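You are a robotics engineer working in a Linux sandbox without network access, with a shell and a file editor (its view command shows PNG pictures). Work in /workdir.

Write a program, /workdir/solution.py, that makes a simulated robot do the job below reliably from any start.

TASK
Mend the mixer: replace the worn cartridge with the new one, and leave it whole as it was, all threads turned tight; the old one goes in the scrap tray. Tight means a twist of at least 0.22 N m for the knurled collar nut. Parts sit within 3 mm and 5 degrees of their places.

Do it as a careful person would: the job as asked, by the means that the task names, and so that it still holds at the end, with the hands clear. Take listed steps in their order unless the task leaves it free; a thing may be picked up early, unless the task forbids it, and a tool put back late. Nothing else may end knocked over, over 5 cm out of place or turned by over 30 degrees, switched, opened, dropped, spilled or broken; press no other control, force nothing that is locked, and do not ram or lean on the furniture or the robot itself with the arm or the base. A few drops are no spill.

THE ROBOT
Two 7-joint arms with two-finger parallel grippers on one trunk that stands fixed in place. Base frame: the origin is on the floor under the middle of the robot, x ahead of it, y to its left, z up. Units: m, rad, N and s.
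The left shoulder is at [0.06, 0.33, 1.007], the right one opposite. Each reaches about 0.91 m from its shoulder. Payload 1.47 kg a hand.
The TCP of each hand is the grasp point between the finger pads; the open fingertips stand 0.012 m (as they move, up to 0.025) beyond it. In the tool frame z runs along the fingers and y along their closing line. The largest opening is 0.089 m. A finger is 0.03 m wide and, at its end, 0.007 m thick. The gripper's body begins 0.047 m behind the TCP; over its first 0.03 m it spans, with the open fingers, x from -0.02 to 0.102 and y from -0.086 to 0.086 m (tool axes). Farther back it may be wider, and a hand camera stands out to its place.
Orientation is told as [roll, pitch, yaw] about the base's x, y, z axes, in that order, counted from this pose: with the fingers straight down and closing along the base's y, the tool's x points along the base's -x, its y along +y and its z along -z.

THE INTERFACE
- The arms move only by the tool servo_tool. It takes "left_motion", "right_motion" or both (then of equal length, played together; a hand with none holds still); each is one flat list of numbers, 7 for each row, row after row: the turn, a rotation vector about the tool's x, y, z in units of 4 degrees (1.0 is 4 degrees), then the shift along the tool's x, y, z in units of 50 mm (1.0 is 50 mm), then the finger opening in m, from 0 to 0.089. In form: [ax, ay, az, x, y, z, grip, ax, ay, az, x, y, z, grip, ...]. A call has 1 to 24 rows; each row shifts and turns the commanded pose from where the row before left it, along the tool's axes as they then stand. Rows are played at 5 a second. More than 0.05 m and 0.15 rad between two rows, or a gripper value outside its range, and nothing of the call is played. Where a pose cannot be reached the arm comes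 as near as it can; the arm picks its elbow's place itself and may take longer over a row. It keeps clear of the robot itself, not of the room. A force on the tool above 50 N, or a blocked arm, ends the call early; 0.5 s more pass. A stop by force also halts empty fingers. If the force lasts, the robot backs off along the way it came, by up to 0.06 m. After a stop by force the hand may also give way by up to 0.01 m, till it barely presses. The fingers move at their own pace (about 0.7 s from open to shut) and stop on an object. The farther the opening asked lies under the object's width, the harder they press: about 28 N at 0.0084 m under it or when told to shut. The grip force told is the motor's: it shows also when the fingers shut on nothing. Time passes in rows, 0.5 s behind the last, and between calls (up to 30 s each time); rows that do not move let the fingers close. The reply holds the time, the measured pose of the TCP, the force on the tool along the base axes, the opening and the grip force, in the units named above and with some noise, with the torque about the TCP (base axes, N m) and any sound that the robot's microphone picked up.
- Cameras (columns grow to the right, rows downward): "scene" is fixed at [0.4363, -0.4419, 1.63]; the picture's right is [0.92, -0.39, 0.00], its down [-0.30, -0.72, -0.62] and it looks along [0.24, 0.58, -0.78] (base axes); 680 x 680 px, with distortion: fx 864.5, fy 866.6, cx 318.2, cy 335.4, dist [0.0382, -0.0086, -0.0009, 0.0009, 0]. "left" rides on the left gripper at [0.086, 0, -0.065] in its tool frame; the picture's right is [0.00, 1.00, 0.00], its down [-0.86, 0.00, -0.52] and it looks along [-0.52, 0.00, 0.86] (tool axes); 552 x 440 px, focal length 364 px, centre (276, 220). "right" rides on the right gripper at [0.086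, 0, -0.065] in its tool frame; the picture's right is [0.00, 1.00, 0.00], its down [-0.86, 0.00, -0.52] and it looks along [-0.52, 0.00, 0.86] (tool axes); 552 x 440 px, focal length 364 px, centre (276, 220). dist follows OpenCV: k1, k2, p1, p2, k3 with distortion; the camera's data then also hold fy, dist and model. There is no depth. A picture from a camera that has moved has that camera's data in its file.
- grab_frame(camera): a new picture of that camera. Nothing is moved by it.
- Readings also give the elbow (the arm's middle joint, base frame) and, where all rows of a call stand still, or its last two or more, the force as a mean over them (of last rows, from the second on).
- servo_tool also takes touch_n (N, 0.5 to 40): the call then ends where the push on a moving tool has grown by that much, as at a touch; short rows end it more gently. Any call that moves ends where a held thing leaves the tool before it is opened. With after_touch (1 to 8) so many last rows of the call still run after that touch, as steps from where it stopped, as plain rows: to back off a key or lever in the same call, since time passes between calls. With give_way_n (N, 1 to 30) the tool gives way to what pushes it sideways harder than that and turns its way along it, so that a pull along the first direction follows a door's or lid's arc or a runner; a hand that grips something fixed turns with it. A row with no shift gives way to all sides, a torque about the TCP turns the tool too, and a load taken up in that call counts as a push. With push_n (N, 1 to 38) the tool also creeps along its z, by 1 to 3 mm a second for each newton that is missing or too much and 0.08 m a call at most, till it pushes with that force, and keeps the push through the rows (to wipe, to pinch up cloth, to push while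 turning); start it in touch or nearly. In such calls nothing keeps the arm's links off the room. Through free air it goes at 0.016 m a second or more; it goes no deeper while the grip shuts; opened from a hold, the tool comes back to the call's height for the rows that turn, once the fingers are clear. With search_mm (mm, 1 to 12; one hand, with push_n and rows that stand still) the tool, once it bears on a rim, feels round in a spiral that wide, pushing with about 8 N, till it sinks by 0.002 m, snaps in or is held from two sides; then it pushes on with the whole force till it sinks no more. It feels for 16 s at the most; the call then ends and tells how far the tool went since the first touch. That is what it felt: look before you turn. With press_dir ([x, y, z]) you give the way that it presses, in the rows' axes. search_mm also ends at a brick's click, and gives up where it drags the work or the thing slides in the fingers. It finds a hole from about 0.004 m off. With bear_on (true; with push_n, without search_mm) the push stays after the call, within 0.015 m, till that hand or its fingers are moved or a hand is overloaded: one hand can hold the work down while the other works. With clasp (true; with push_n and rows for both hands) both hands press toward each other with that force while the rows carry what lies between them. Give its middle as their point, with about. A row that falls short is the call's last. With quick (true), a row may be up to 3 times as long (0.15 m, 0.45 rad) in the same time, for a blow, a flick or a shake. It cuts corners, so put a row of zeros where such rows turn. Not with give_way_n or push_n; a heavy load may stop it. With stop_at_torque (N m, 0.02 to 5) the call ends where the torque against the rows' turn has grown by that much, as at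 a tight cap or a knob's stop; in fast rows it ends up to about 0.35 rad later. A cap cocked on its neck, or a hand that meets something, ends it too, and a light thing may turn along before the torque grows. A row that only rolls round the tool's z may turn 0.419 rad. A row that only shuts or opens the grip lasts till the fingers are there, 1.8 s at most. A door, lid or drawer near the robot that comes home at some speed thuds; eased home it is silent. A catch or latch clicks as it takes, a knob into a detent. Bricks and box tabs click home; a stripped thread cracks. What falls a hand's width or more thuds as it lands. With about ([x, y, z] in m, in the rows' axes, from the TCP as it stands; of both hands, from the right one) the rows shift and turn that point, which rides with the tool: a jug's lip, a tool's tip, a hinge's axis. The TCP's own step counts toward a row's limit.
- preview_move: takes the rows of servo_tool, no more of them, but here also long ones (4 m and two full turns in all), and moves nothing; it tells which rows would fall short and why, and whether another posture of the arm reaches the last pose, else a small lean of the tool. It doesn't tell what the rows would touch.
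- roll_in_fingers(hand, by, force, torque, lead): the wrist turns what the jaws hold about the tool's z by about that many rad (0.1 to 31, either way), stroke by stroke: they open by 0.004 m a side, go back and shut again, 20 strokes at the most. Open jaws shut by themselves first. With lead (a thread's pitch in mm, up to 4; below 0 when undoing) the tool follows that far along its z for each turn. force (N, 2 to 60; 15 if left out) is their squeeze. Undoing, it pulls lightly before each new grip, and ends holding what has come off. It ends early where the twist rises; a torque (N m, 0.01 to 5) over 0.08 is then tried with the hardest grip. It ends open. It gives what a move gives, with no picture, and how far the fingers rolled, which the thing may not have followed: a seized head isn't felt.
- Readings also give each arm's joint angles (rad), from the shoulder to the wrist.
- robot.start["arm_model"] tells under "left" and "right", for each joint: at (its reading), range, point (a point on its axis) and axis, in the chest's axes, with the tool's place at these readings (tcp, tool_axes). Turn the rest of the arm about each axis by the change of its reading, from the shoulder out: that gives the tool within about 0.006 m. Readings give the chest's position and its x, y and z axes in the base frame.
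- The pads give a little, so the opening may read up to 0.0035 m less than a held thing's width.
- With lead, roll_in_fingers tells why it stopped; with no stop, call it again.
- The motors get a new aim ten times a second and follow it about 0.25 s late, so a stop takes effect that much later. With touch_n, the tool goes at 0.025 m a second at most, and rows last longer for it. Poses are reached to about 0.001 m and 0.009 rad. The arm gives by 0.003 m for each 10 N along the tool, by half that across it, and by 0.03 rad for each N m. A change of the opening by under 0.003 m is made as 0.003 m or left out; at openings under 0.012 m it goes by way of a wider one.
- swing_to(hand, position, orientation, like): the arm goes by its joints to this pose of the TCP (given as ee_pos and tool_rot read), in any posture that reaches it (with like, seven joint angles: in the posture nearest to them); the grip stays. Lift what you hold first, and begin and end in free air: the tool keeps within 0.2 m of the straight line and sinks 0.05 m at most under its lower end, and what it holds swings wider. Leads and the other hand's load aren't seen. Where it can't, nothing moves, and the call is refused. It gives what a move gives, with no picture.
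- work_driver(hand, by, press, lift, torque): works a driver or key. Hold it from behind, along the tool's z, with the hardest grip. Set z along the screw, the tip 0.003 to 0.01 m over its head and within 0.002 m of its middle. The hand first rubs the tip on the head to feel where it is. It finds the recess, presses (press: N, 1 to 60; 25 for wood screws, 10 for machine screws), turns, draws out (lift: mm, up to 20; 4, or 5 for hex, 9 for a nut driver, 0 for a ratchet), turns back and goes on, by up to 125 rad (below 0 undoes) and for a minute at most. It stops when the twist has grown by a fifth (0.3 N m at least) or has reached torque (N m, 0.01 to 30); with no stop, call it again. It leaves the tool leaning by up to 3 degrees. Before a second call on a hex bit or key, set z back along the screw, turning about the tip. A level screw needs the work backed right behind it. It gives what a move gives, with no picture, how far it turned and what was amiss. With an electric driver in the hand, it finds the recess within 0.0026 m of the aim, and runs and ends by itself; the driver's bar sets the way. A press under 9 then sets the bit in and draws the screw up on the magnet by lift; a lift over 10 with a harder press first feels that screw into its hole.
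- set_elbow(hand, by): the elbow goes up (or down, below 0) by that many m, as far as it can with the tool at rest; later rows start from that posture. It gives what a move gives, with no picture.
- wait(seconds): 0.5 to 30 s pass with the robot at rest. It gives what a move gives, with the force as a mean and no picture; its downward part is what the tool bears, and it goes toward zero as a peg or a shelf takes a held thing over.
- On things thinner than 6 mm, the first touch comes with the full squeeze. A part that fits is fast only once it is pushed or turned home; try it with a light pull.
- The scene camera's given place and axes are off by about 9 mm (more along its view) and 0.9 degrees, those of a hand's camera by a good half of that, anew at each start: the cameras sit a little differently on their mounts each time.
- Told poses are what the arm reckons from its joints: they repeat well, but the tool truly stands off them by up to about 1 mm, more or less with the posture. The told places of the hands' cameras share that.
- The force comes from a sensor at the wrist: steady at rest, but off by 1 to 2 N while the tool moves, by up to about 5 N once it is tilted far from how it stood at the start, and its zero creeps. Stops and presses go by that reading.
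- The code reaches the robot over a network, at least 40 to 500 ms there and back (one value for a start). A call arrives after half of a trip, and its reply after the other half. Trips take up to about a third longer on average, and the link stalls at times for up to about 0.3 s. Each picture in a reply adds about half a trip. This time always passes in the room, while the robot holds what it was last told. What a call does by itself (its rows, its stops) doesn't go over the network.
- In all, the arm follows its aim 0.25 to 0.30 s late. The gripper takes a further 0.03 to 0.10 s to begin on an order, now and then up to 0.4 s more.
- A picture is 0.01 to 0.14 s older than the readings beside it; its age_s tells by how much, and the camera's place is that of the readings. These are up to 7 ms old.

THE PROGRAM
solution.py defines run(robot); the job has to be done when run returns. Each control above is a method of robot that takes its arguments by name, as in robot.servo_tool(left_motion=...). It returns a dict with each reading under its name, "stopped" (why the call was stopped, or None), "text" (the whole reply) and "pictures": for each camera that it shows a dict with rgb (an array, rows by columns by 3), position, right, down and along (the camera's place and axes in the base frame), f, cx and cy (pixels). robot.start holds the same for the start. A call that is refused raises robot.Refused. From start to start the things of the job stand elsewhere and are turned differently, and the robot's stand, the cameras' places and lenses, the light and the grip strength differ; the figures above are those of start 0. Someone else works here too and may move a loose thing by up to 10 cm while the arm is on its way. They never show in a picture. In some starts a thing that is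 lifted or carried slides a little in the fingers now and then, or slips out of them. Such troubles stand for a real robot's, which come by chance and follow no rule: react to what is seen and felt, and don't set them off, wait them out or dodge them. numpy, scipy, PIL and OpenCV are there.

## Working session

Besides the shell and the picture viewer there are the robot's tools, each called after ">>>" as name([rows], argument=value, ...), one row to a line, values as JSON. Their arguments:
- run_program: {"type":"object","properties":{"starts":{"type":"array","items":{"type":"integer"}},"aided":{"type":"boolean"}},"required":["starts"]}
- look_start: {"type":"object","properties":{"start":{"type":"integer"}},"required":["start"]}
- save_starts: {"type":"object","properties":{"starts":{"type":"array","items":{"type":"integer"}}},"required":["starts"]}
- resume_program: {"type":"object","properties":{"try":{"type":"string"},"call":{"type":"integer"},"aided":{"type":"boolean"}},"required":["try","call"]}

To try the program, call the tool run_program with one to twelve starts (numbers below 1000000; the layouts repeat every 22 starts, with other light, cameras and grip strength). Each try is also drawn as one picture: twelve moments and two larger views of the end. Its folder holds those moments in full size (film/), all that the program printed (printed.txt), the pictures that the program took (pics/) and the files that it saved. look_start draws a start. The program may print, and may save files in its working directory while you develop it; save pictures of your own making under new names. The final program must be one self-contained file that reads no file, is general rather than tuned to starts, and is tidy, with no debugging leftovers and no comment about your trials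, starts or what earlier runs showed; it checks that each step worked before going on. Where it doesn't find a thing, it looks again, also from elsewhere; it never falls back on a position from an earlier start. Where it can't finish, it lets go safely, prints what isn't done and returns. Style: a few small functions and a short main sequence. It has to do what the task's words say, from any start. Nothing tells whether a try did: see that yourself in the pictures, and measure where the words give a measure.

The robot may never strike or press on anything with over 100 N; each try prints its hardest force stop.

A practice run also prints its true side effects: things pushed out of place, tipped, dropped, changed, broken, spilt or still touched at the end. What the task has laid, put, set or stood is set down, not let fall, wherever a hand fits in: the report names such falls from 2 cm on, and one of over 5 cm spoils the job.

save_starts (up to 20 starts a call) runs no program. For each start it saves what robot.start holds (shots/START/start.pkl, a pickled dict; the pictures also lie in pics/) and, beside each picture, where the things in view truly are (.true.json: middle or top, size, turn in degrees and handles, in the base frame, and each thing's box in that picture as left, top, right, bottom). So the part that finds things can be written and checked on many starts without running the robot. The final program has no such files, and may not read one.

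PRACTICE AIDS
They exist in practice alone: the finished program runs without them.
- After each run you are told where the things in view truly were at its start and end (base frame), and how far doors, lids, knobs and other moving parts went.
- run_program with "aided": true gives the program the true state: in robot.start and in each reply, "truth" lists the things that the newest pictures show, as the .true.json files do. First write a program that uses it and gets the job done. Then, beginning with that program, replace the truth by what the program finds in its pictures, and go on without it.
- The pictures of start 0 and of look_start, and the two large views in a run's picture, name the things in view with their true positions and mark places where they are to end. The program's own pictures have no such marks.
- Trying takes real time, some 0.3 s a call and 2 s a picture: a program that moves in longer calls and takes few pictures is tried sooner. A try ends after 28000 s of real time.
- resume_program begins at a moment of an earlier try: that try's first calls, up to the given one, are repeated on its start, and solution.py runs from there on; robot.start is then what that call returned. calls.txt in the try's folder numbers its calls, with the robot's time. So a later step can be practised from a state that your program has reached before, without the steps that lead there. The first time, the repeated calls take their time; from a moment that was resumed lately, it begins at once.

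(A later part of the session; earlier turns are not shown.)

```bash
cd /workdir; cat src/a_geometry.py src/b_shapes.py
```

```text
import contextlib
import functools
import itertools
from collections import namedtuple

import cv2
import numpy as np
from scipy.optimize import least_squares
from scipy.spatial import ConvexHull
from scipy.spatial.transform import Rotation

X, Y, UP = np.eye(3)
FAINT, LIKELY, SEEN, SURE = 0.11, 0.15, 0.22, 0.33
BOTH_RIMS, LOW_RIM, TOP_RIM, NO_RIM = (True, True), (True, False), (False, True), (False, False)


# ---------------------------------------------------------------- geometry

def unit(v):
    return v / np.maximum(np.linalg.norm(v, axis=-1, keepdims=True), 1e-12)


def wrap(angle):
    return (angle + np.pi) % (2 * np.pi) - np.pi


def turn(rotvec):
    return Rotation.from_rotvec(rotvec).as_matrix()


def rotvec(R):
    return Rotation.from_matrix(R).as_rotvec()


def pose(place=(0, 0, 0), R=np.eye(3)):
    T = np.eye(4)
    T[:3, :3], T[:3, 3] = R, place
    return T


def yawed(angle):
    return pose(R=turn(UP * angle))


def apply(T, points):
    return np.asarray(points) @ T[:3, :3].T + T[:3, 3]


def inverse(T):
    return pose(-T[:3, 3] @ T[:3, :3], T[:3, :3].T)


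def bearing(v):
    return np.arctan2(v[..., 1], v[..., 0])


def tilt(T):
    return np.arccos(np.clip(T[2, 2], -1, 1))


def circle(count):
    return np.arange(count) * 2 * np.pi / count


def along(a, b, step):
    """Points on the line from a to b, each followed by the line's direction."""
    n = int(np.clip(np.linalg.norm(b - a) / step, 1, 24))
    return np.c_[a + np.outer((np.arange(n) + 0.5) / n, b - a), np.tile(unit(b - a), (n, 1))]


class Solid:
    """A convex body between two polygons. It serves to find edges, to hide them and as an obstacle."""

    def __init__(self, low, high, rims=BOTH_RIMS, is_round=False, frame=np.eye(4)):
        self.low, self.high, self.is_round, self.frame = low, high, is_round, frame
        self.corners = apply(frame, np.r_[low, high])
        self.planes = np.unique(ConvexHull(self.corners).equations.round(6), axis=0)
        lines = [(a, b) for rim, shows in zip((low, high), rims) if shows for a, b in zip(rim, np.roll(rim, 1, 0))]
        if not is_round:
            lines = [(a, b) for a, b in lines if np.linalg.norm(a - b) > 0.005] + list(zip(low, high) if all(rims) else [])
        self.creases = np.concatenate([along(a, b, 0.003) for a, b in lines] + [np.zeros((0, 6))])

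    def edges(self, eye):
        """Points and directions of the creases and of the contour as seen from eye."""
        edges = [self.creases]
        if self.is_round:
            eye = apply(inverse(self.frame), eye)
            (r0, _, z0), (r1, _, z1) = self.low[0], self.high[0]
            cosine = (r0 + (r1 - r0) * (eye[2] - z0) / (z1 - z0)) / max(np.hypot(*eye[:2]), 1e-9)
            for side in (-1, 1) if abs(cosine) < 1 and z1 - z0 > 0.002 else ():
                angle = bearing(eye) + side * np.arccos(cosine)
                out = np.array([np.cos(angle), np.sin(angle), 0])
                edges.append(along(r0 * out + z0 * UP, r1 * out + z1 * UP, 0.0025))
        edges = np.concatenate(edges)
        return np.c_[apply(self.frame, edges[:, :3]), edges[:, 3:] @ self.frame[:3, :3].T]

    def hides(self, points, eye):
        normals, offsets = self.planes[:, :3], self.planes[:, 3] + 0.0002
        rate = (eye - points) @ normals.T
        meets = -(points @ normals.T + offsets) / np.where(np.abs(rate) < 1e-12, 1e-12, rate)
        return np.where(rate < 0, meets, 0).max(1).clip(0) < np.where(rate >= 0, meets, 1).min(1)

    def distance(self, points):
        if self.is_round:
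            p = apply(inverse(self.frame), points)
            (r0, _, z0), (r1, _, z1) = self.low[0], self.high[0]
            gaps = np.stack([np.hypot(p[..., 0], p[..., 1]) - max(r0, r1), np.maximum(z0 - p[..., 2], p[..., 2] - z1)], -1)
            return np.linalg.norm(gaps.clip(0), axis=-1) + gaps.max(-1).clip(None, 0)
        return (points @ self.planes[:, :3].T + self.planes[:, 3]).max(-1)


def barrel(radius, z0, z1, top_radius=None, rims=BOTH_RIMS, frame=np.eye(4)):
    ring = np.c_[np.cos(circle(28)), np.sin(circle(28)), np.zeros(28)]
    return Solid(radius * ring + z0 * UP, (top_radius or radius) * ring + z1 * UP, rims, True, frame)


def ring(radius, z):
    """A circular edge on a face or round a barrel."""
    return barrel(radius, z - 0.0001, z + 0.0001, rims=TOP_RIM)


def block(x0, x1, y0, y1, z0, z1, rims=BOTH_RIMS, frame=np.eye(4)):
    base = np.array([[x0, y0, 0], [x1, y0, 0], [x1, y1, 0], [x0, y1, 0]])
    return Solid(base + z0 * UP, base + z1 * UP, rims, frame=frame)


def rod(a, b, radius):
    way = unit(np.subtract(b, a))
    side = unit(np.cross(way, [0.3, 0.4, 0.5]))
    frame = pose(a, np.c_[side, np.cross(way, side), way])
    return barrel(radius, 0, np.linalg.norm(np.subtract(b, a)), rims=NO_RIM, frame=frame)


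def distance(bodies, points):
    """Distance from each point to the nearest of the bodies, which are (shape, pose) pairs."""
    least = np.full(points.shape[:-1], np.inf)
    for shape, T in bodies:
        local = apply(inverse(T), points)
        corners = np.concatenate([solid.corners for solid in shape])
        near = np.all((local > corners.min(0) - 0.12) & (local < corners.max(0) + 0.12), axis=-1)
        if near.any():
            least[near] = np.min([least[near]] + [solid.distance(local[near]) for solid in shape], axis=0)
    return least


# ---------------------------------------------------------------- the hand

WIDE_OPEN, SPARE, TIPS = 0.089, 0.014, 48
CAMERA_AT, CAMERA_ALONG = np.array([0.086, 0, -0.065]), np.array([-0.517, 0, 0.856])


def hand_axes(heading, lean=0.0):
    """Fingers down and the camera toward heading; lean swings the fingers to the camera's side."""
    return turn(UP * heading) @ turn(-Y * lean) @ np.diag([1.0, -1.0, -1.0])


def tip_reach(gap):
    """How far the fingertips stand beyond the TCP at this opening."""
    return np.interp(gap, [0.024, 0.035, 0.05, 0.07, 0.089], [0.025, 0.0244, 0.0229, 0.0186, 0.012])


def fingers(gap):
    """The two fingers in the tool frame, as far as they hide things from the camera."""
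    def section(z, thick, side):
        return np.array([[x, side * (gap / 2 + y), z] for x, y in [(-0.016, 0), (0.016, 0), (0.016, thick), (-0.016, thick)]])
    return [Solid(section(tip_reach(gap) - 0.06, 0.028, side), section(tip_reach(gap), 0.008, side)) for side in (-1, 1)]


@functools.lru_cache
def hand_balls(gap):
    """Balls (x, y, z, radius) in the tool frame for the fingers (the first TIPS), the gripper and the wrist."""
    balls = [(x, side * (gap / 2 + y), tip_reach(gap) - back, 0) for x in (-0.015, 0, 0.015) for side in (-1, 1)
             for back, thick in [(0, 0.007), (0.012, 0.008), (0.025, 0.015), (0.042, 0.028)] for y in (0, thick)]
    balls += [(0, y, -0.062, 0.02) for y in np.linspace(-1, 1, 5) * (gap / 2 + 0.024)]
    balls += [(x, y, -0.067, 0.02) for x in (0.04, 0.082) for y in (-0.035, 0, 0.035)]
    balls += [(0.07, 0, -0.11, 0.035), (0, -0.02, -0.115, 0.045), (0, 0.02, -0.115, 0.045),
              (0, 0, -0.17, 0.052), (0, 0, -0.23, 0.06), (0, 0, -0.29, 0.06)]
    return np.array(balls)


# ---------------------------------------------------------------- the things of the job

Grasp = namedtuple('Grasp', 'pose width cost')


def grasps(lowest, width, spins, most_lean=np.pi / 2, cost=0.0, frame=np.eye(4)):
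    """Hand poses that close across a part's z axis, the fingers' lowest corner at the height lowest."""
    found = []
    leans = [lean for lean in np.linspace(-np.pi / 2, np.pi / 2, 17) if abs(lean) <= most_lean + 1e-6]
    for spin, lean in itertools.product(spins, leans):
        R, side = hand_axes(spin, lean), 1 if lean >= 0 else -1
        behind_axis = np.interp(abs(lean), [0, 0.3, 0.8, np.pi / 2], [0.015, 0.008, 0, -0.01])
        corner = lowest * UP - side * behind_axis * turn(UP * spin)[:, 0]
        tcp = corner + side * 0.015 * R[:, 0] - tip_reach(width) * R[:, 2]
        found.append(Grasp(frame @ pose(tcp, R), width, cost))
    return found


def corner_grasps(height, width, frame=np.eye(4)):
    """Slanting hand poses in which only a corner of the pads reaches past a part's z axis, at this height."""
    found = []
    for spin, lean, side in itertools.product(circle(36), np.radians([35, 45, 55, 65]), (-1, 1)):
        R = hand_axes(spin, side * lean)
        corner = height * UP + side * 0.008 * turn(UP * spin)[:, 0]
        found.append(Grasp(frame @ pose(corner - side * 0.015 * R[:, 0] - tip_reach(width) * R[:, 2], R), width, 0.5))
    return found


def end_grasps(length):
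    """Hand poses that close on the two ends of a part that lies on its side."""
    hand = pose([0.006 - tip_reach(length), 0, length / 2], np.c_[Y, UP, X])
    return [Grasp(yawed(spin) @ hand, length, 0.8) for spin in circle(24)]


def upended(height):
    """The frame of a part of this height that stands on its head."""
    return pose(UP * height, turn(X * np.pi))


class Part:
    """A loose thing: its shape, its colour, and the ways it can rest and be held. Its origin lies on its axis
    at its lower end. On the mixer, that end has its seat and is clear of the rest at these heights over the table;
    it can be let go at let_go_at over its seat, and is in below in_at."""

    def __init__(self, name, shape, colour, rests, holds=(), seat=None, clear_at=None, let_go_at=0.0, in_at=0.0,
                 spins=circle(24), pieces=None):
        self.name, self.shape, self.colour, self.spins, self.pieces = name, shape, colour, spins, pieces or [shape]
        self.seat, self.clear_at, self.let_go_at, self.in_at = seat, clear_at, let_go_at, in_at
        self.corners = np.concatenate([solid.corners for solid in shape])
        self.middle = (self.corners.min(0) + self.corners.max(0)) / 2
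        self.rests = [[self.resting(turn(UP * yaw) @ R) for yaw in yaws] for R, yaws in rests]
        self.grasps = [g for g in holds if self.room_for(g) > 0.001]

    def resting(self, R):
        """The pose in which the part, so turned, lies on the plane z = 0 with its middle over the origin."""
        return pose([*-(R @ self.middle)[:2], -(self.corners @ R[2]).min()], R)

    def room_for(self, grasp):
        gap = grasp.width + 0.008
        pads = itertools.product(np.linspace(-0.015, 0.015, 7), np.outer([-1, 1], gap / 2 + np.array([0, 0.004, 0.012])).ravel(),
                                 tip_reach(grasp.width) - np.linspace(0, 0.05, 11), [0])
        balls = np.r_[hand_balls(gap), list(pads)]
        return (distance([(self.shape, inverse(grasp.pose))], balls[:, :3]) - balls[:, 3]).min()


def blue(r, g, b):
    """Like gold and red: how strongly pixels have the colour; from 1 on they clearly have it."""
    return (b - r) / (r + b + 0.04) / 0.3


def gold(r, g, b):
    return (r - b) / (r + b + 0.04) / 0.5 * (g > 0.5 * r)


def red(r, g, b):
    return (r - b) / (r + b + 0.04) / 0.35 * (g < 0.45 * r)


# The mixer's frame lies on the table under its axis; the lever points along -x and the spout along -y.
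BOARD_TOP, HOLDER_TOP, SLAB_TOP, RIM, STEM_TOP, PITCH = 0.012, 0.022, 0.0485, 0.146, 0.186, 0.0015
NUT_TOP, LEVER_TOP = 0.158, 0.194
NUT_WIDTH, BODY_WIDTH, NECK_WIDTH, STEM_WIDTH = 0.0506, 0.035, 0.025, 0.009
SLAB = block(-0.05, 0.05, -0.1, 0.1, BOARD_TOP, SLAB_TOP, TOP_RIM)
MIXER = [SLAB, barrel(0.024, SLAB_TOP, 0.132, rims=NO_RIM), barrel(0.021, 0.132, RIM, rims=TOP_RIM),
         rod((0, 0, 0.08), (0, -0.15, 0.124), 0.01), rod((0, -0.15, 0.124), (0, -0.178, 0.116), 0.01),
         rod((0, -0.173, 0.12), (0, -0.17, 0.088), 0.011)]
BOARD = [block(-0.065, 0.135, -0.29, 0.29, 0, BOARD_TOP, TOP_RIM), block(-0.035, 0.105, 0.216, 0.27, BOARD_TOP, HOLDER_TOP, TOP_RIM),
         block(-0.063, 0.063, -0.08, 0.08, BOARD_TOP, 0.026, NO_RIM), block(-0.02, 0.02, -0.113, 0.113, BOARD_TOP, 0.026, NO_RIM)]
TABLE = [block(-0.19, 0.6, -0.8, 0.8, -0.05, 0)]
LEAFLET = [block(0, 0.2, -0.8, 0.8, 0, 0.28, frame=pose(R=turn(0.25 * Y)))]

HUB = [barrel(0.024, 0, 0.032, rims=LOW_RIM), barrel(0.024, 0.032, 0.0355, 0.0212, TOP_RIM), ring(0.0145, 0)]
ROOT = pose((-0.022, 0, 0.0292), turn(0.15 * Y))
HANDLE = [rod(apply(ROOT, [-0.003, y, 0]), apply(ROOT, [-0.071, y, 0]), 0.004) for y in (-0.0042, 0, 0.0042)]
CARTRIDGE = [barrel(0.0174, 0.004, 0.04), barrel(0.0123, 0.04, 0.0537), block(-0.0043, 0.0043, -0.0043, 0.0043, 0.0537, 0.074),
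             ring(0.0175, 0.0083), ring(0.0175, 0.011),
             *(barrel(0.002, 0, 0.004, rims=NO_RIM, frame=pose((0, y, 0))) for y in (-0.009, 0.009))]
CARTRIDGE_RESTS = [(np.eye(3), circle(16)[:4]), (turn(Y * np.pi / 2), circle(32)), (turn(Y * 0.27), circle(12))]

LEVER = Part('lever', HUB + HANDLE + [block(-0.073, 0, -0.0055, 0.0055, -0.004, 0.004, frame=ROOT)], None,
             [(np.eye(3), circle(48)), (turn(X * np.pi) @ turn(Y * -0.07), circle(48))]
             + [(turn(X * side * np.pi / 2) @ turn(UP * side * 0.18), circle(48)) for side in (-1, 1)],
             [grasp._replace(cost=0.3 * abs(grasp.pose[0, 1])) for grasp in grasps(0.003, 0.048, circle(36), 1.2)]
             + grasps(0.008, 0.048, circle(36), 1.2, frame=upended(0.0355))
             + corner_grasps(0.011, 0.048) + corner_grasps(0.027, 0.048, upended(0.0355)) + end_grasps(0.0355),
             seat=0.159, clear_at=STEM_TOP + 0.008, let_go_at=0.001, in_at=0.007, spins=[0.0], pieces=[HUB, HANDLE])
NUT = Part('collar nut', [barrel(0.0253, 0, 0.0195, rims=LOW_RIM), barrel(0.0253, 0.0195, 0.024, 0.0215, TOP_RIM),
                          ring(0.0133, 0.024), ring(0.0215, 0)],
           gold, [(np.eye(3), [0]), (turn(X * np.pi), [0]), (turn(Y * np.pi / 2), circle(24))],
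           grasps(0.003, NUT_WIDTH, circle(36)) + grasps(0.004, NUT_WIDTH, circle(36), 1.2, frame=upended(0.024))
           + end_grasps(0.024),
           seat=0.132, clear_at=STEM_TOP + 0.008, let_go_at=0.007, in_at=0.016)
NEW = Part('new cartridge', CARTRIDGE, blue, CARTRIDGE_RESTS, grasps(0.025, BODY_WIDTH, circle(36)) + end_grasps(0.074),
           seat=0.112, clear_at=RIM + 0.008, let_go_at=0.012, in_at=0.022)
WORN = Part('worn cartridge', CARTRIDGE + [barrel(0.0155, 0.04, 0.043)], None, CARTRIDGE_RESTS,
            grasps(0.056, STEM_WIDTH, circle(4), 1.0, cost=0.3) + grasps(0.016, BODY_WIDTH, circle(36)) + end_grasps(0.074),
            seat=0.112, clear_at=RIM + 0.008)
TRAY = Part('scrap tray', [block(-0.049, 0.049, -0.049, 0.049, 0, 0.004, LOW_RIM)]
            + [block(0.051, 0.054, -0.046, 0.046, 0.004, 0.028, TOP_RIM, yawed(angle)) for angle in circle(4)],
            red, [(np.eye(3), circle(48)[:12])])
```

```bash
cd /workdir; cat src/c_vision.py src/d_scene.py; cat dev/window.py dev/nuts dev/hook.py dev/drop.py
```

```text
# ---------------------------------------------------------------- seeing

def own_edges(shape, eye):
    """A shape's edge points and directions, less those that it hides itself."""
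    edges = np.concatenate([solid.edges(eye) for solid in shape])
    for solid in shape:
        edges = edges[~solid.hides(edges[:, :3], eye)]
    return edges


class View:
    """One picture of a hand camera, with its edges and the fingers that hide part of it."""

    def __init__(self, picture, mount, blockers):
        self.picture, self.blockers = picture, blockers
        self.rgb = np.ascontiguousarray(picture['rgb'])
        self.size = np.array(self.rgb.shape[1::-1])
        self.K = np.array([[picture['f'], 0, picture['cx'] - 0.5],
                           [0, picture.get('fy', picture['f']), picture['cy'] - 0.5], [0, 0, 1.0]])
        if 'dist' in picture:
            self.rgb = cv2.undistort(self.rgb, self.K, np.array(picture['dist'], float))
        self.smooth = cv2.GaussianBlur(self.rgb.astype(np.float32) / 255, (0, 0), 0.8)
        lab = cv2.cvtColor(self.smooth, cv2.COLOR_RGB2Lab)
        gx, gy = (cv2.Scharr(lab, cv2.CV_32F, dx, 1 - dx) / 32 for dx in (1, 0))
        self.tensor = np.dstack([(gx * gx).sum(2), (gx * gy).sum(2), (gy * gy).sum(2)])
        self.grain = 8 * np.percentile(self.tensor[..., 0] + self.tensor[..., 2], 30) + 0.1
        self.chamfer = None
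        self.remount(mount)

    def remount(self, mount):
        """Correct the told camera pose by a turn and a shift in the camera's own axes."""
        told = Rotation.from_matrix([self.picture[k] for k in ('right', 'down', 'along')]).as_matrix()
        self.axes = turn(mount[:3]) @ told
        self.eye = np.array(self.picture['position']) + mount[3:] @ told

    def project(self, points):
        p = (points - self.eye) @ (self.K @ self.axes).T
        return p[..., :2] / np.maximum(p[..., 2:], 1e-3)

    def rays(self, pixels):
        pixels = np.asarray(pixels, float)
        return unit(np.concatenate([pixels, np.ones_like(pixels[..., :1])], -1) @ np.linalg.inv(self.K).T @ self.axes)

    def on_level(self, pixels, z):
        rays = self.rays(pixels)
        return self.eye + rays * (z - self.eye[2]) / np.minimum(rays[..., 2:], -0.05)

    def outline(self, shape, T, others=(), blocked=True):
        """The shape's edge points in sight: their places, pixels and normals in the picture."""
        edges = own_edges(shape, apply(inverse(T), self.eye))
        points, ways = apply(T, edges[:, :3]), edges[:, 3:] @ T[:3, :3].T
        pixels = self.project(points)
        shows = np.all((pixels > 3) & (pixels < self.size - 4), axis=1)
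        for solids, frame in [*self.blockers, *others] if blocked else ():
            local, eye = apply(inverse(frame), points), apply(inverse(frame), self.eye)
            for solid in solids:
                shows &= ~solid.hides(local, eye)
        step = self.project(points + 1e-4 * ways) - pixels
        return points[shows], pixels[shows], unit(step[shows, ::-1] * [1, -1])

    def edges_across(self, pixels, normals, reach):
        """Offsets and weights of the picture's edges that cross the normals, within reach pixels."""
        steps = np.arange(-reach - 1, reach + 2.0)
        at = (pixels[:, None] + normals[:, None] * steps[:, None]).astype(np.float32)
        xx, xy, yy = cv2.remap(self.tensor, at[..., 0], at[..., 1], cv2.INTER_LINEAR).transpose(2, 0, 1)
        nx, ny = normals.T[:, :, None]
        across = (nx * nx * xx + 2 * nx * ny * xy + ny * ny * yy).clip(1e-9)
        weights = ((across - 4 * (xx + yy - across)) / (xx + yy + self.grain)).clip(0)[:, 1:-1]
        before, here, after = (np.sqrt(across[:, i:len(steps) - 2 + i]) for i in range(3))
        is_peak = (here >= before) & (here > after)
        refined = 0.5 * (before - after) / np.minimum(before - 2 * here + after, -1e-9)
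        return steps[1:-1] + np.where(is_peak, refined, 0), weights * is_peak

    def nearness(self):
        """For eight directions, how much nearer each pixel lies to an edge of that direction than is usual there."""
        if self.chamfer is None:
            xx, xy, yy = self.tensor.transpose(2, 0, 1)
            angle, strength = 0.5 * np.arctan2(2 * xy, xx - yy), xx + yy
            rows, columns = np.indices(angle.shape, dtype=np.float32)
            is_edge = strength > self.grain
            for side in (-1, 1):
                is_edge &= strength >= cv2.remap(strength, columns + side * np.cos(angle), rows + side * np.sin(angle), cv2.INTER_LINEAR)
            maps = []
            for direction in circle(8):
                others = ~(is_edge & (np.abs(wrap(2 * angle - direction)) < 0.65))
                near = np.exp(-0.5 * (cv2.distanceTransform(others.astype(np.uint8), cv2.DIST_L2, 3) / 2.5) ** 2)
                maps.append(np.pad(near - 0.8 * cv2.GaussianBlur(near, (0, 0), 9), 100))
            self.chamfer = np.array(maps)
        return self.chamfer

    def coloured(self, colour):
        return colour(*self.smooth.transpose(2, 0, 1)) > 1

    def speckled(self):
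        """Where the picture has fine edges in all directions, as on granite."""
        shade = np.log(self.smooth.mean(2) + 0.05)
        gx, gy = (cv2.Scharr(shade, cv2.CV_32F, dx, 1 - dx) / 32 for dx in (1, 0))
        xx, xy, yy = (cv2.GaussianBlur(product, (0, 0), 3) for product in (gx * gx, gx * gy, gy * gy))
        fine = (xx + yy) / 2 - np.hypot((xx - yy) / 2, xy)
        return cv2.blur((fine > 0.12 * np.percentile(fine, 99)).astype(np.float32), (17, 17)) > 0.8


def blobs(mask, most=4):
    """The middles of a mask's largest patches."""
    mask = cv2.morphologyEx(mask.astype(np.uint8), cv2.MORPH_OPEN, np.ones((3, 3)))
    _, _, stats, middles = cv2.connectedComponentsWithStats(cv2.dilate(mask, np.ones((7, 7))))
    areas = stats[1:, cv2.CC_STAT_AREA]
    return [middles[1 + i] for i in np.argsort(-areas)[:most] if areas[i] > 150]


def match(pieces, T, view, width):
    """Slide the outline of a shape's pieces over the picture by up to width pixels; give the best score and pose."""
    outlines = [view.outline(piece, T, blocked=False) for piece in pieces]
    if min(len(points) for points, _, _ in outlines) < 30:
        return -1.0, T
    maps, scores = view.nearness(), 0
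    for _, pixels, normals in outlines:
        (weights, directions), (columns, rows) = balanced(normals), pixels.round().astype(int).T + 100
        scores += sum(weight * maps[d, r - width:r + width + 1:2, c - width:c + width + 1:2]
                      for weight, d, r, c in zip(weights.astype(np.float32), directions, rows, columns))
    shift = 2 * np.array(np.unravel_index(scores.argmax(), scores.shape)[::-1]) - width
    middle = outlines[0][0].mean(0)
    return scores.max(), pose(view.on_level(view.project(middle) + shift, middle[2]) - middle) @ T


def fit(shape, T, views, spread, reach=8, others=()):
    """Move a shape's pose onto the edges in the views. spread tells how far the pose may be off:
    (turns, shifts) about and along the axes of the base, or of the frame given as third item."""
    frame = spread[2] if len(spread) > 2 else np.eye(3)
    prior = np.diag(1 / np.r_[np.ones(3) * spread[0], np.ones(3) * spread[1]] ** 2)
    middle = np.concatenate([solid.corners for solid in shape]).mean(0)
    moved = np.zeros(6)
    for reach in (reach, max(3, reach // 2), 3, 2):
        centre, found = apply(T, middle), []
        for view in views:
            points, pixels, normals = view.outline(shape, T, others)
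            if len(points):
                ways = [np.cross(axis, points - centre) for axis in frame.T] + list(frame.T)
                slopes = [((view.project(points + 1e-5 * way) - pixels) * normals).sum(1) / 1e-5 for way in ways]
                found.append((np.array(slopes).T, *view.edges_across(pixels, normals, reach)))
        if not found:
            break
        slopes, offsets, weights = (np.concatenate(part) for part in zip(*found))
        step = np.zeros(6)
        for blur in np.geomspace(reach / 2, max(0.7, reach / 5), 8):
            near = weights * np.exp(-0.5 * ((offsets - (slopes @ step)[:, None]) / blur) ** 2)
            trusted = slopes.T / (near.sum(1) + 0.3) / (2 * blur) ** 2
            step = np.linalg.solve(trusted * near.sum(1) @ slopes + prior, trusted @ (near * offsets).sum(1) - prior @ moved)
        T = pose(centre + frame @ step[3:], turn(frame @ step[:3])) @ pose(-centre) @ T
        moved += step
    return T


def balanced(normals):
    """Weights that add up to one and keep long straight edges from outvoting the rest."""
    directions = np.round(bearing(normals) / (np.pi / 8)).astype(int) % 8
    weights = 1 / (np.bincount(directions, minlength=8)[directions] + len(normals) / 32)
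    return weights / weights.sum(), directions


def agreement(shape, T, view, others=(), in_sight=0.6):
    """The share of the shape's visible edge points that lie on an edge of the picture, beyond chance.
    It counts less if under the share in_sight of the edges show at all."""
    _, pixels, normals = view.outline(shape, T, others)
    if len(pixels) < 25:
        return 0.0
    offsets, weights = view.edges_across(pixels, normals, 10)
    hits = [(weights * np.exp(-0.5 * ((offsets - at) / 1.2) ** 2)).max(1) @ balanced(normals)[0] for at in (0, -8, -5, 5, 8)]
    whole = len(own_edges(shape, apply(inverse(T), view.eye)))
    return (hits[0] - np.mean(hits[1:])) * min(1, len(pixels) / (in_sight * whole))


def ray_gaps(a, b, pixels_a, pixels_b):
    """By how many pixels the rays through matched points of two views miss each other."""
    rays_a, rays_b, base = a.rays(pixels_a), b.rays(pixels_b), unit(b.eye - a.eye)
    across_a, across_b = np.cross(base, rays_a), np.cross(base, rays_b)
    return a.K[0, 0] * (across_a * rays_b).sum(1) / np.sqrt((across_a ** 2 + across_b ** 2).sum(1))


def calibrate(views, known=()):
    """Find how a camera really sits on its mount, from the points that its views share with each other and with known views."""
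    sift = cv2.SIFT_create(1200, contrastThreshold=0.02)
    everything = [*known, *views]
    features = [sift.detectAndCompute(cv2.cvtColor(view.rgb, cv2.COLOR_RGB2GRAY), None) for view in everything]
    pairs = []
    for i, j in itertools.combinations(range(len(everything)), 2):
        (keys_a, marks_a), (keys_b, marks_b) = features[i], features[j]
        if j < len(known) or min(len(keys_a), len(keys_b)) < 8:
            continue
        good = [m for m, n in cv2.BFMatcher().knnMatch(marks_a, marks_b, k=2) if m.distance < 0.75 * n.distance]
        if len(good) >= 8:
            a = np.array([keys_a[m.queryIdx].pt for m in good]) - 0.25
            b = np.array([keys_b[m.trainIdx].pt for m in good]) - 0.25
            keep = (np.abs(ray_gaps(everything[i], everything[j], a, b)) < 30) & (np.linalg.norm(a - b, axis=1) > 2)
            pairs.append((everything[i], everything[j], a[keep], b[keep]))

    def misfit(mount):
        for view in views:
            view.remount(mount)
        return np.concatenate([mount * 30] + [ray_gaps(*pair) for pair in pairs])

    mount = np.zeros(6)
    for scale in (4, 1.5, 0.5):
        mount = least_squares(misfit, mount, loss='cauchy', f_scale=scale, x_scale=0.01).x
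    misfit(mount)
    return mount


def meeting_point(views, pixels):
    """The point nearest to the rays through these pixels, and how far it lies from them."""
    across = [np.eye(3) - np.outer(view.rays(p), view.rays(p)) for view, p in zip(views, pixels)]
    point = np.linalg.lstsq(sum(across), sum(A @ view.eye for A, view in zip(across, views)), rcond=None)[0]
    return point, max(np.linalg.norm(A @ (point - view.eye)) for A, view in zip(across, views))


# ---------------------------------------------------------------- what is known of the bench

class Setback(Exception):
    """A step did not work out; it may be tried again."""


class OutOfReach(Setback):
    """An arm cannot see a thing or cannot get at it."""


class Bench:
    """The mixer's frame and the poses of the loose things that are at rest, as they were last seen."""

    def __init__(self, free_above):
        self.free_above, self.free_depth, self.tap, self.views = free_above, 0.145, None, []
        self.places, self.hints, self.taken, self.untouched = {}, {}, [], {LEVER, NUT, WORN}

    def note(self, part, T):
        """A part was seen at T; so the table is free at least as far back as that."""
        self.places[part] = T
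        self.free_depth = max(self.free_depth, apply(inverse(self.tap) @ T, part.corners)[:, 0].max() + 0.005)

    def bodies(self, without=None):
        if self.tap is None:
            return []
        return [(MIXER, self.tap), (BOARD, self.tap)] + [(p.shape, T) for p, T in self.places.items() if p is not without]

    def blockers(self, without=None):
        return [body for body in self.bodies(without) if body[0] is not BOARD]

    def clearance(self, hands, balls, without=None):
        """How far a set of balls stays from everything, for each of many hand poses."""
        points = balls[..., :3] @ hands[..., :3, :3].swapaxes(-1, -2) + hands[..., None, :3, 3]
        if self.tap is None:
            return (points[..., 2] - self.free_above - balls[..., 3]).min(-1)
        room = [(TABLE, self.tap), (LEAFLET, self.tap @ pose(X * self.free_depth))]
        return (distance(self.bodies(without) + room, points) - balls[..., 3]).min(-1)

    def level(self, point):
        """The height of the surface under a point."""
        x, y, _ = apply(inverse(self.tap), point)
        floors = [(SLAB, self.tap), (BOARD[0], self.tap), (BOARD[1], self.tap)]
        floors += [(TRAY.shape[0], self.places[TRAY])] if TRAY in self.places else []
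        tops = [T[2, 3] + solid.corners[:, 2].max() for solid, T in floors
                if solid.distance(np.r_[apply(inverse(T), point)[:2], solid.corners[:, 2].mean()]) < 0]
        return max(tops + [self.tap[2, 3]])

    def cruise_level(self, without=None):
        """A height above everything that may stand about, also if someone has moved it."""
        if self.tap is None:
            return self.free_above
        loose = [height for part, height in [(NEW, 0.1), (LEVER, 0.07), (NUT, 0.06)] if part is not without and not self.on_axis(part)]
        return self.tap[2, 3] + max(loose, default=0.035)

    def seat(self, part, spin=0.0, above=0.0):
        return self.tap @ pose(UP * (part.seat + above)) @ yawed(spin)

    def on_axis(self, part):
        """Whether the part sits somewhere on the mixer's column."""
        if part not in self.places or part.seat is None:
            return False
        x, y, z = apply(inverse(self.tap), self.places[part][:3, 3])
        return np.hypot(x, y) < 0.012 and z > 0.1

    def above_seat(self, part, T=None):
        return (self.places[part] if T is None else T)[2, 3] - self.tap[2, 3] - part.seat

    def lose(self, part, point):
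        self.places.pop(part, None)
        self.hints[part] = np.r_[point[:2], self.level(point) + 0.02]

    def guesses(self, part, view):
        """Poses of a part that might explain a picture, likely kinds first, in batches."""
        if part in self.places:
            yield [self.places[part]]
        coloured = [(pixel, 60 if part is TRAY else 24) for pixel in blobs(view.coloured(part.colour))] if part.colour else []
        anywhere = [((u, v), 70) for u in np.linspace(70, view.size[0] - 70, 4) for v in np.linspace(70, view.size[1] - 90, 3)]
        anywhere += [(view.project(apply(self.tap, [0, y, SLAB_TOP + 0.02])), 70) for y in (-0.06, 0.06)]
        for spots, rests in itertools.product([coloured] if part in (NEW, TRAY) else [coloured, anywhere], part.rests):
            found = []
            for (pixel, width), rest in itertools.product(spots, rests):
                T = self.lay(part, rest, view, pixel)
                if T is not None:
                    score, T = match(part.pieces, T, view, width)
                    found.append((score, rest, view.project(apply(T, part.middle))))
            found.sort(key=lambda entry: -entry[0])
            laid = [self.lay(part, rest, view, pixel) for _, rest, pixel in found[:8]]
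            yield [T for T in laid if T is not None]
        if part.seat is not None:
            spin = bearing(self.places[part][:3, 0]) if part in self.places else 0
            yield [self.seat(part, angle, above) for above in (0.002, 0.008, 0.014, 0.024)
                   for angle in (circle(24) if part is LEVER else (spin, spin + np.pi / 4))]

    def lay(self, part, rest, view, pixel):
        """Lay a part down so that its middle shows at this pixel; None if that is off the table."""
        height = apply(rest, part.middle)[2]
        for level in self.tap[2, 3] + np.array([SLAB_TOP, HOLDER_TOP, BOARD_TOP + 0.004, BOARD_TOP, 0]):
            point = view.on_level(pixel, level + height)
            if self.level(point) > level - 0.002:
                break
        x, y, _ = apply(inverse(self.tap), point)
        return pose([*point[:2], level]) @ rest if -0.25 < x < 0.3 and abs(y) < 0.7 else None

    def refit(self, part, T, views, reach=8):
        """Fit a resting part's pose to the views. Gives the pose and its support."""
        T = fit(part.shape, T, views, ([0.08, 0.08, 0.2], [0.01, 0.01, 0.002 * len(views)]), reach, self.blockers(part))
        return T, self.support(part, T, views)

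    def support(self, part, T, views):
        """How well the views bear out a pose; every piece of the part has to show in every view."""
        others = self.blockers(part) + [(HUB, T)] * (part is LEVER)
        shares = np.array([[agreement(piece, T, view, others) * self.colour_fits(part, T, view) for piece in part.pieces] for view in views])
        shares = shares.clip(0.005)
        return min(np.exp(np.log(shares).mean()), 3 * shares.min())

    def find_handle(self, T, views):
        """Turn the lever about its hub to where the views show its handle."""
        turns = [T @ flip @ yawed(spin) for flip in (np.eye(4), upended(0.0355)) for spin in circle(120)]
        turns = [T for T in turns if apply(T, LEVER.corners)[:, 2].min() > self.tap[2, 3] - 0.008]
        others = self.blockers(LEVER) + [(HUB, T)]
        turns.sort(key=lambda T: -sum(agreement(HANDLE, T, view, others) for view in views))
        return turns[:2]

    def ranked(self, part, guesses, views):
        """The guesses fitted to the views, each with its support, best first."""
        fits = [self.refit(part, T, views) for T in guesses]
        if part is LEVER and fits:
            hub = max((T for T, _ in fits), key=lambda T: sum(agreement(HUB, T, view) for view in views))
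            fits += [self.refit(part, T, views) for T in self.find_handle(hub, views)]
        return sorted(fits, key=lambda entry: -entry[1])

    def colour_fits(self, part, T, view):
        _, pixels, _ = view.outline(part.shape, T, self.blockers(part))
        if len(pixels) == 0:
            return False
        columns, rows = (0.85 * pixels + 0.15 * pixels.mean(0)).astype(int).T
        inside = view.smooth[rows, columns].T
        if part.colour:
            return (part.colour(*inside) > 0.75).mean() > 0.2
        return max((colour(*inside) > 1).mean() for colour in (blue, gold)) < 0.45

    def candidates(self, part, view):
        """The poses that a single view supports, best first."""
        found = []
        for batch in self.guesses(part, view):
            found += self.ranked(part, batch, [view])
            if any(support > SURE for _, support in found):
                break
        best = []
        for T, support in sorted(found, key=lambda entry: -entry[1]):
            if support > FAINT and all(np.abs(T - other)[:3, 2:].max() > 0.01 for other in best):
                best.append(T)
        return best[:4]


_seats = seats; _W = []
def seats(bench, part):
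    if part is NUT and not _W:
        if NUT in bench.places:
            off = np.radians(_TR['knurled collar nut']['yaw']) - bearing(bench.places[NUT][:3, 0])
            want = [156, 146, 131][int(bench.tap[0, 3] * 1e6) % 3]
            _log('want', want)
            _ST['goal'] = [bench.seat(NUT, np.radians(want) - off - bearing(bench.tap[:3, 0]), part.let_go_at)]
        else:
            _W.append(1)
        return _ST['goal']
    return _seats(bench, part)
#!/bin/bash
for d in /workdir/runs/$1*; do echo -n "$(basename $d): "; grep -h "grip_nut\|twist_home\[\|is_seated\[\|key_in\|want\|!!" $d/log.txt | sed 's/.*key_in.*/KEY/; s/.*grip_nut.*, 0\.\([0-9]*\)\], \(-\?[0-9]*\)\.0, \([0-9]*\).*/\2/; s/.*\[[0-9]*\] \(T\|F\)[a-z]* \([-0-9.]*\) \(-\?[0-9]*\)\.0.*/\1(\2)\3/; s/^[0-9]* !! \(.*\)/<\1>/' | tr '\n' ' ' | sed 's/-90 -90 -16. 12. [45]. -2. -[0-9]* //' ; echo; done

# ---- development logging
import pickle as _pk, time as _tm, functools as _ft, traceback as _tb, builtins as _bi
np.set_printoptions(precision=4, suppress=True, linewidth=220)
_F = open('log.txt', 'w'); _TR = {}; _S = []; _ST = {'t': 0, 'depth': 0, 'robot': None, 'bench': None}
_KEY = {'lever': 'tap lever', 'collar nut': 'knurled collar nut', 'new cartridge': 'new cartridge', 'worn cartridge': 'worn cartridge', 'scrap tray': 'scrap tray'}
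def _log(*a): _bi.print(f"{_ST['t']:.0f}", *a, file=_F, flush=True)
def print(*a):
    _log('!!', *a)
    if 'not done' in str(a[0]): _bi.print(' '.join(map(str, a))[:50])
def _err(part, T):
    t = _TR.get(_KEY[part.name])
    if not t: return f'{apply(T, part.middle).round(3)} tilt {np.degrees(tilt(T)):.0f}'
    return f"{part.name[:6]} true {t['centre']} y{t['yaw']:.0f} t{t['tilt']} err {((apply(T, part.middle) - t['centre']) * 1000).round(1)} y{np.degrees(bearing(T[:3, 0])) - 90:.0f} t{np.degrees(tilt(T)):.0f}"
_read = Arm.read
def _read2(self, reply):
    _read(self, reply); _ST['t'] = reply['t']; _ST['bench'] = self.bench; self.reply = reply
    for t in reply.get('truth') or []: _TR[t['name']] = t
    odd = [f'{k}: {v}'[:170] for k, v in reply.items() if any(w in k for w in ('sound', 'out of reach', 'heard')) and v != 'row 1']
    if reply.get('stopped') and not any(w in reply['stopped'] for w in ('force on the tool changed', 'torque grew', 'it sank')): odd.append(reply['stopped'][:150])
    if odd: _log('   ~', *odd, reply[self.side + '_joint angles'] if 'heard' not in reply else '')
Arm.read = _read2
def _look(self):
    self.rest(1)
    r = self.robot.grab_frame(camera=self.side); p = r['pictures'][self.side]
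    for t in r.get('truth') or []: _TR[t['name']] = t
    b = self.bench
    _S.append(dict(p, tcp=self.T[:3, 3], R=self.T[:3, :3], gap=self.gap, side=self.side, truth=list(_TR.values()), t=_ST['t'], mount=self.mount, tag=_tb.extract_stack()[-2].name + ':' + _tb.extract_stack()[-3].name,
                   tap=b.tap, places={k.name: v for k, v in b.places.items()}, hold=self.hold and (self.hold.part.name, self.hold.pose, self.hold.width)))
    return View(p, self.mount, [(fingers(self.gap), self.T)])
Arm.look = _look
def _hand(a): return f"{a.side[0]} p{a.T[:3,3]} lean{np.degrees(np.arccos(-np.clip(a.T[2,2],-1,1))):.0f} roll{a.roll:.2f}/{posture(a.shoulder,a.T)[1]:.2f} g{a.gap:.4f}"
def _wrap(name, after):
    if name not in globals(): return
    f = globals()[name]
    @_ft.wraps(f)
    def g(*a, **k):
        c0 = _tm.process_time(); r = f(*a, **k)
        _log(f'{name}[{len(_S) - 1}]', after(r, *a), f'cpu{_tm.process_time() - c0:.1f}' if _tm.process_time() - c0 > 2 else '')
        return r
    globals()[name] = g
_wrap('survey', lambda r, a: f"tap {a.bench.tap[:3,3]} {np.degrees(bearing(a.bench.tap[:3,0])):.1f} mount {(a.mount*1000).round(1)} {[p.name for p in a.bench.places]}")
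_wrap('locate', lambda r, a, p, *_: _err(p, a.bench.places[p]) + f" sup {[round(float(agreement(p.shape, a.bench.places[p], v, a.bench.blockers(p))), 2) for v in r]}")
_wrap('inspect', lambda r, a: _err(a.hold.part, r) + f" in hand {(1000*apply(a.hold.pose, a.hold.part.middle)).round(1)} sup {agreement(a.hold.part.shape, r, View(_S[-1], a.mount, [(fingers(a.gap), a.T)]), a.bench.blockers()):.2f}")
_wrap('take', lambda r, a, p, *_: _hand(a))
_wrap('release', lambda r, a, *_: _hand(a))
_wrap('grip_nut', lambda r, a, *_: f"tap {a.bench.tap[:2,3]} " + str([_TR.get('knurled collar nut', {}).get(k) for k in ('centre', 'yaw', 'tilt')]))
_wrap('is_seated', lambda r, a, *_: f'{r} {a.torque[2]:.2f} ' + str(_TR.get('knurled collar nut', {}).get('yaw')))
_wrap('twist_home', lambda r, a, *_: f'{r} {a.torque[2]:.2f} ' + str(_TR.get('knurled collar nut', {}).get('yaw')))
_wrap('tighten', lambda r, a: f"{r} " + str([_TR.get('knurled collar nut', {}).get(k) for k in ('centre', 'yaw', 'tilt')]))
_wrap('measure', lambda r, a, p, *_: f"{np.round(r, 4)} " + _err(p, a.bench.places[p]))
_wrap('press_home', lambda r, a: str([_TR.get('tap lever', {}).get(k) for k in ('centre', 'yaw', 'tilt')]))
_wrap('touch_top', lambda r, a, e, g: f'{e} {r*1000:.1f} tapz {a.bench.tap[2,3]:.4f} abs {(r+a.bench.tap[2,3]-0.74)*1000:.1f}')
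_wrap('key_in', lambda r, a: str([_TR.get('new cartridge', {}).get(k) for k in ('centre', 'yaw', 'tilt')]))
_rest = Arm.rest
def _rest2(self, rows=3, **o):
    t = _ST['t']; r = _rest(self, rows, **o)
    if 'search_mm' in o: _log('   search', f"{_ST['t']-t:.0f}s", self.reply.get('the left tool went since the first touch'), (self.reply['stopped'] or '')[28:80])
    return r
Arm.rest = _rest2
_run = run
def run(robot):
    try: _run(robot)
    except Exception:
        _log(*[f"{f.name}:{f.lineno}" for f in _tb.extract_tb(__import__("sys").exc_info()[2]) if f.name != "g"], _tb.format_exc().splitlines()[-1]); _bi.print(_tb.format_exc().splitlines()[-1])
    finally:
        _log('END cpu', round(_tm.process_time())); _pk.dump(({}, _S), open('shots.pkl', 'wb'))
_travel = Arm.travel
def _travel2(self, goal):
    q = self.joints; _travel(self, goal)
    if _VERBOSE > 1: _log('   q', self.side[0], self.joints.round(2), 'ease', round(float(posture(self.shoulder, self.T)[0]), 2))
Arm.travel = _travel2
_VERBOSE = 1

import random as _rd, os as _os
_DROPPED = {}
_WHICH = ('lever', 'collar nut')
_order = Arm.order
def _order2(self, control, **a):
    key = self.side + '_motion'
    fr = [f.name for f in _tb.extract_stack()]
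    if control == 'servo_tool' and self.hold and 'hover' in fr and 'travel' in fr:
        tag = (self.hold.part.name, 'insert' in fr)
        rows = np.array(a[key]).reshape(-1, 7)
        if tag not in _DROPPED and (_WHICH is None or tag[0] in _WHICH) and len(rows) > 3:
            _DROPPED[tag] = 1
            rng = _rd.Random(hash((round(float(self.bench.tap[0, 3]), 6), len(_DROPPED))))
            k = rng.randrange(0, min(len(rows), 22))
            rows = rows[:k + 3]; rows[k:, 6] = min(self.hold.width + 0.01, 0.089)
            _order(self, control, **{key: rows.ravel().tolist()})
            _log('DROP', tag, f'row {k}', self.T[:3, 3].round(2))
            self.rest(3)
            return _order(self, control, **{key: [0] * 7})
    return _order(self, control, **a)
Arm.order = _order2
_wrap('next_stop', lambda r, a, p, g: 'direct' if r is g else f'stop {len(r)}')
```

```bash
cd /workdir; dev/build dev/window.py
```

```text
1697 solution.py
```

>>> run_program(starts=[75,76,79,80], aided=true)

```text
start 75: the program ran to its end; ended at 884 s after 555 calls; force stops 0; side effects: none; picture: runs/041_start75/film.png
truly, at the start (base frame, m): new cartridge middle [0.585, 0.43, 0.777], turned -129.0 degrees; knurled collar nut middle [0.68, 0.17, 0.884], turned -90.0 degrees; tap lever middle [0.644, 0.17, 0.921], turned -90.0 degrees; scrap tray inside top [0.755, -0.062, 0.756], turned -90.0 degrees
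truly, at the end (base frame, m): knurled collar nut middle [0.68, 0.17, 0.885], turned -5.0 degrees; tap lever middle [0.644, 0.171, 0.921], turned -91.0 degrees; worn cartridge middle [0.755, -0.064, 0.793], turned -30.0 degrees; scrap tray inside top [0.755, -0.062, 0.756], turned -90.0 degrees

start 76: the program ran to its end; ended at 987 s after 568 calls; force stops 0; side effects: none; picture: runs/041_start76/film.png
truly, at the start (base frame, m): new cartridge middle [0.672, 0.337, 0.789], turned -8.0 degrees; knurled collar nut middle [0.68, 0.17, 0.884], turned -90.0 degrees; tap lever middle [0.644, 0.17, 0.921], turned -90.0 degrees; scrap tray inside top [0.755, -0.062, 0.756], turned -90.0 degrees
truly, at the end (base frame, m): knurled collar nut middle [0.68, 0.17, 0.885], turned -4.0 degrees; tap lever middle [0.644, 0.17, 0.921], turned -90.0 degrees; worn cartridge middle [0.756, -0.063, 0.793], turned -30.0 degrees; scrap tray inside top [0.755, -0.062, 0.756], turned -90.0 degrees

start 79: the program ran to its end; ended at 968 s after 592 calls; force stops 0; side effects: none; picture: runs/041_start79/film.png
truly, at the start (base frame, m): new cartridge middle [0.578, 0.287, 0.777], turned -109.0 degrees; knurled collar nut middle [0.68, 0.07, 0.884], turned -90.0 degrees; tap lever middle [0.644, 0.07, 0.921], turned -90.0 degrees; scrap tray inside top [0.755, -0.162, 0.756], turned -90.0 degrees
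truly, at the end (base frame, m): knurled collar nut middle [0.68, 0.07, 0.885], turned -11.0 degrees; tap lever middle [0.644, 0.07, 0.921], turned -91.0 degrees; worn cartridge middle [0.758, -0.163, 0.793], turned -90.0 degrees; scrap tray inside top [0.755, -0.162, 0.756], turned -90.0 degrees

start 80: the program ran to its end; ended at 743 s after 437 calls; force stops 0; side effects: none; picture: runs/041_start80/film.png
truly, at the start (base frame, m): new cartridge middle [0.643, 0.214, 0.789], turned 135.0 degrees; knurled collar nut middle [0.68, 0.07, 0.884], turned -90.0 degrees; tap lever middle [0.644, 0.07, 0.921], turned -90.0 degrees; scrap tray inside top [0.755, -0.162, 0.756], turned -90.0 degrees
truly, at the end (base frame, m): knurled collar nut middle [0.68, 0.07, 0.885], turned 129.0 degrees; tap lever middle [0.644, 0.071, 0.921], turned -91.0 degrees; worn cartridge middle [0.758, -0.162, 0.793], turned -90.0 degrees; scrap tray inside top [0.755, -0.162, 0.756], turned -90.0 degrees
```

```bash
cd /workdir; dev/nuts 041; grep -h "is_seated\|twist_home\|grip_nut" runs/041_start75/log.txt | tail -22 | cut -c1-120
```

```text
041_start75: KEY 425 want 146 147 147 -140 -66 7 81 154 137 T(0.50)132 F(-0.02)135 135 62 -12 -85 -158 128 -4 70 143 -143 -70 6 T(0.54)-5 T(0.54)-5 T(0.54)-5 
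041_start76: KEY 457 want 146 146 147 -140 -66 8 81 155 137 T(0.70)132 F(0.02)135 135 61 -12 -85 -159 128 -4 70 144 -143 -69 8 T(0.52)-4 T(0.52)-4 T(0.52)-4 
041_start79: KEY 458 want 131 131 131 -155 -82 -9 65 139 132 T(0.39)129 F(0.18)129 F(0.18)129 129 56 -18 -91 -165 122 -9 64 137 -150 -76 2 -3 T(0.70)-11 T(0.78)-11 T(0.78)-11 
041_start80: KEY 466 want 131 131 131 -155 -82 -8 65 138 133 T(0.47)129 T(0.42)129 T(0.42)129 
518 grip_nut[34] tap [0.6802 0.1707] [[0.68, 0.17, 0.888], -66.0, 0] 
536 grip_nut[34] tap [0.6801 0.1706] [[0.68, 0.17, 0.887], 7.0, 0] 
552 grip_nut[34] tap [0.6799 0.1705] [[0.68, 0.17, 0.886], 81.0, 0] 
574 grip_nut[34] tap [0.68   0.1706] [[0.68, 0.17, 0.885], 154.0, 0] 
584 grip_nut[34] tap [0.6799 0.1705] [[0.68, 0.17, 0.885], 137.0, 0] 
588 twist_home[34] True 0.50 132.0 
592 is_seated[34] False -0.02 135.0 
602 grip_nut[34] tap [0.6799 0.1705] [[0.68, 0.17, 0.885], 135.0, 0] 
614 grip_nut[34] tap [0.68   0.1704] [[0.68, 0.17, 0.886], 62.0, 0] 
626 grip_nut[34] tap [0.68   0.1704] [[0.68, 0.17, 0.887], -12.0, 0] 
639 grip_nut[34] tap [0.6799 0.1705] [[0.68, 0.17, 0.888], -85.0, 0] 
653 grip_nut[34] tap [0.6799 0.1705] [[0.68, 0.17, 0.89], -158.0, 0] 
670 grip_nut[34] tap [0.6799 0.1705] [[0.68, 0.17, 0.891], 128.0, 0] 
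689 grip_nut[34] tap [0.68   0.1706] [[0.68, 0.17, 0.891], -4.0, 0] 
704 grip_nut[34] tap [0.68   0.1706] [[0.68, 0.17, 0.89], 70.0, 0] 
720 grip_nut[34] tap [0.68   0.1706] [[0.68, 0.17, 0.888], 143.0, 0] 
735 grip_nut[34] tap [0.68   0.1706] [[0.68, 0.17, 0.887], -143.0, 0] 
757 grip_nut[34] tap [0.68   0.1706] [[0.68, 0.17, 0.886], -70.0, 0] 
777 grip_nut[34] tap [0.68   0.1706] [[0.68, 0.17, 0.885], 6.0, 0] 
786 twist_home[34] True 0.54 -5.0 
790 twist_home[34] True 0.54 -5.0 
790 is_seated[34] True 0.54 -5.0 
```

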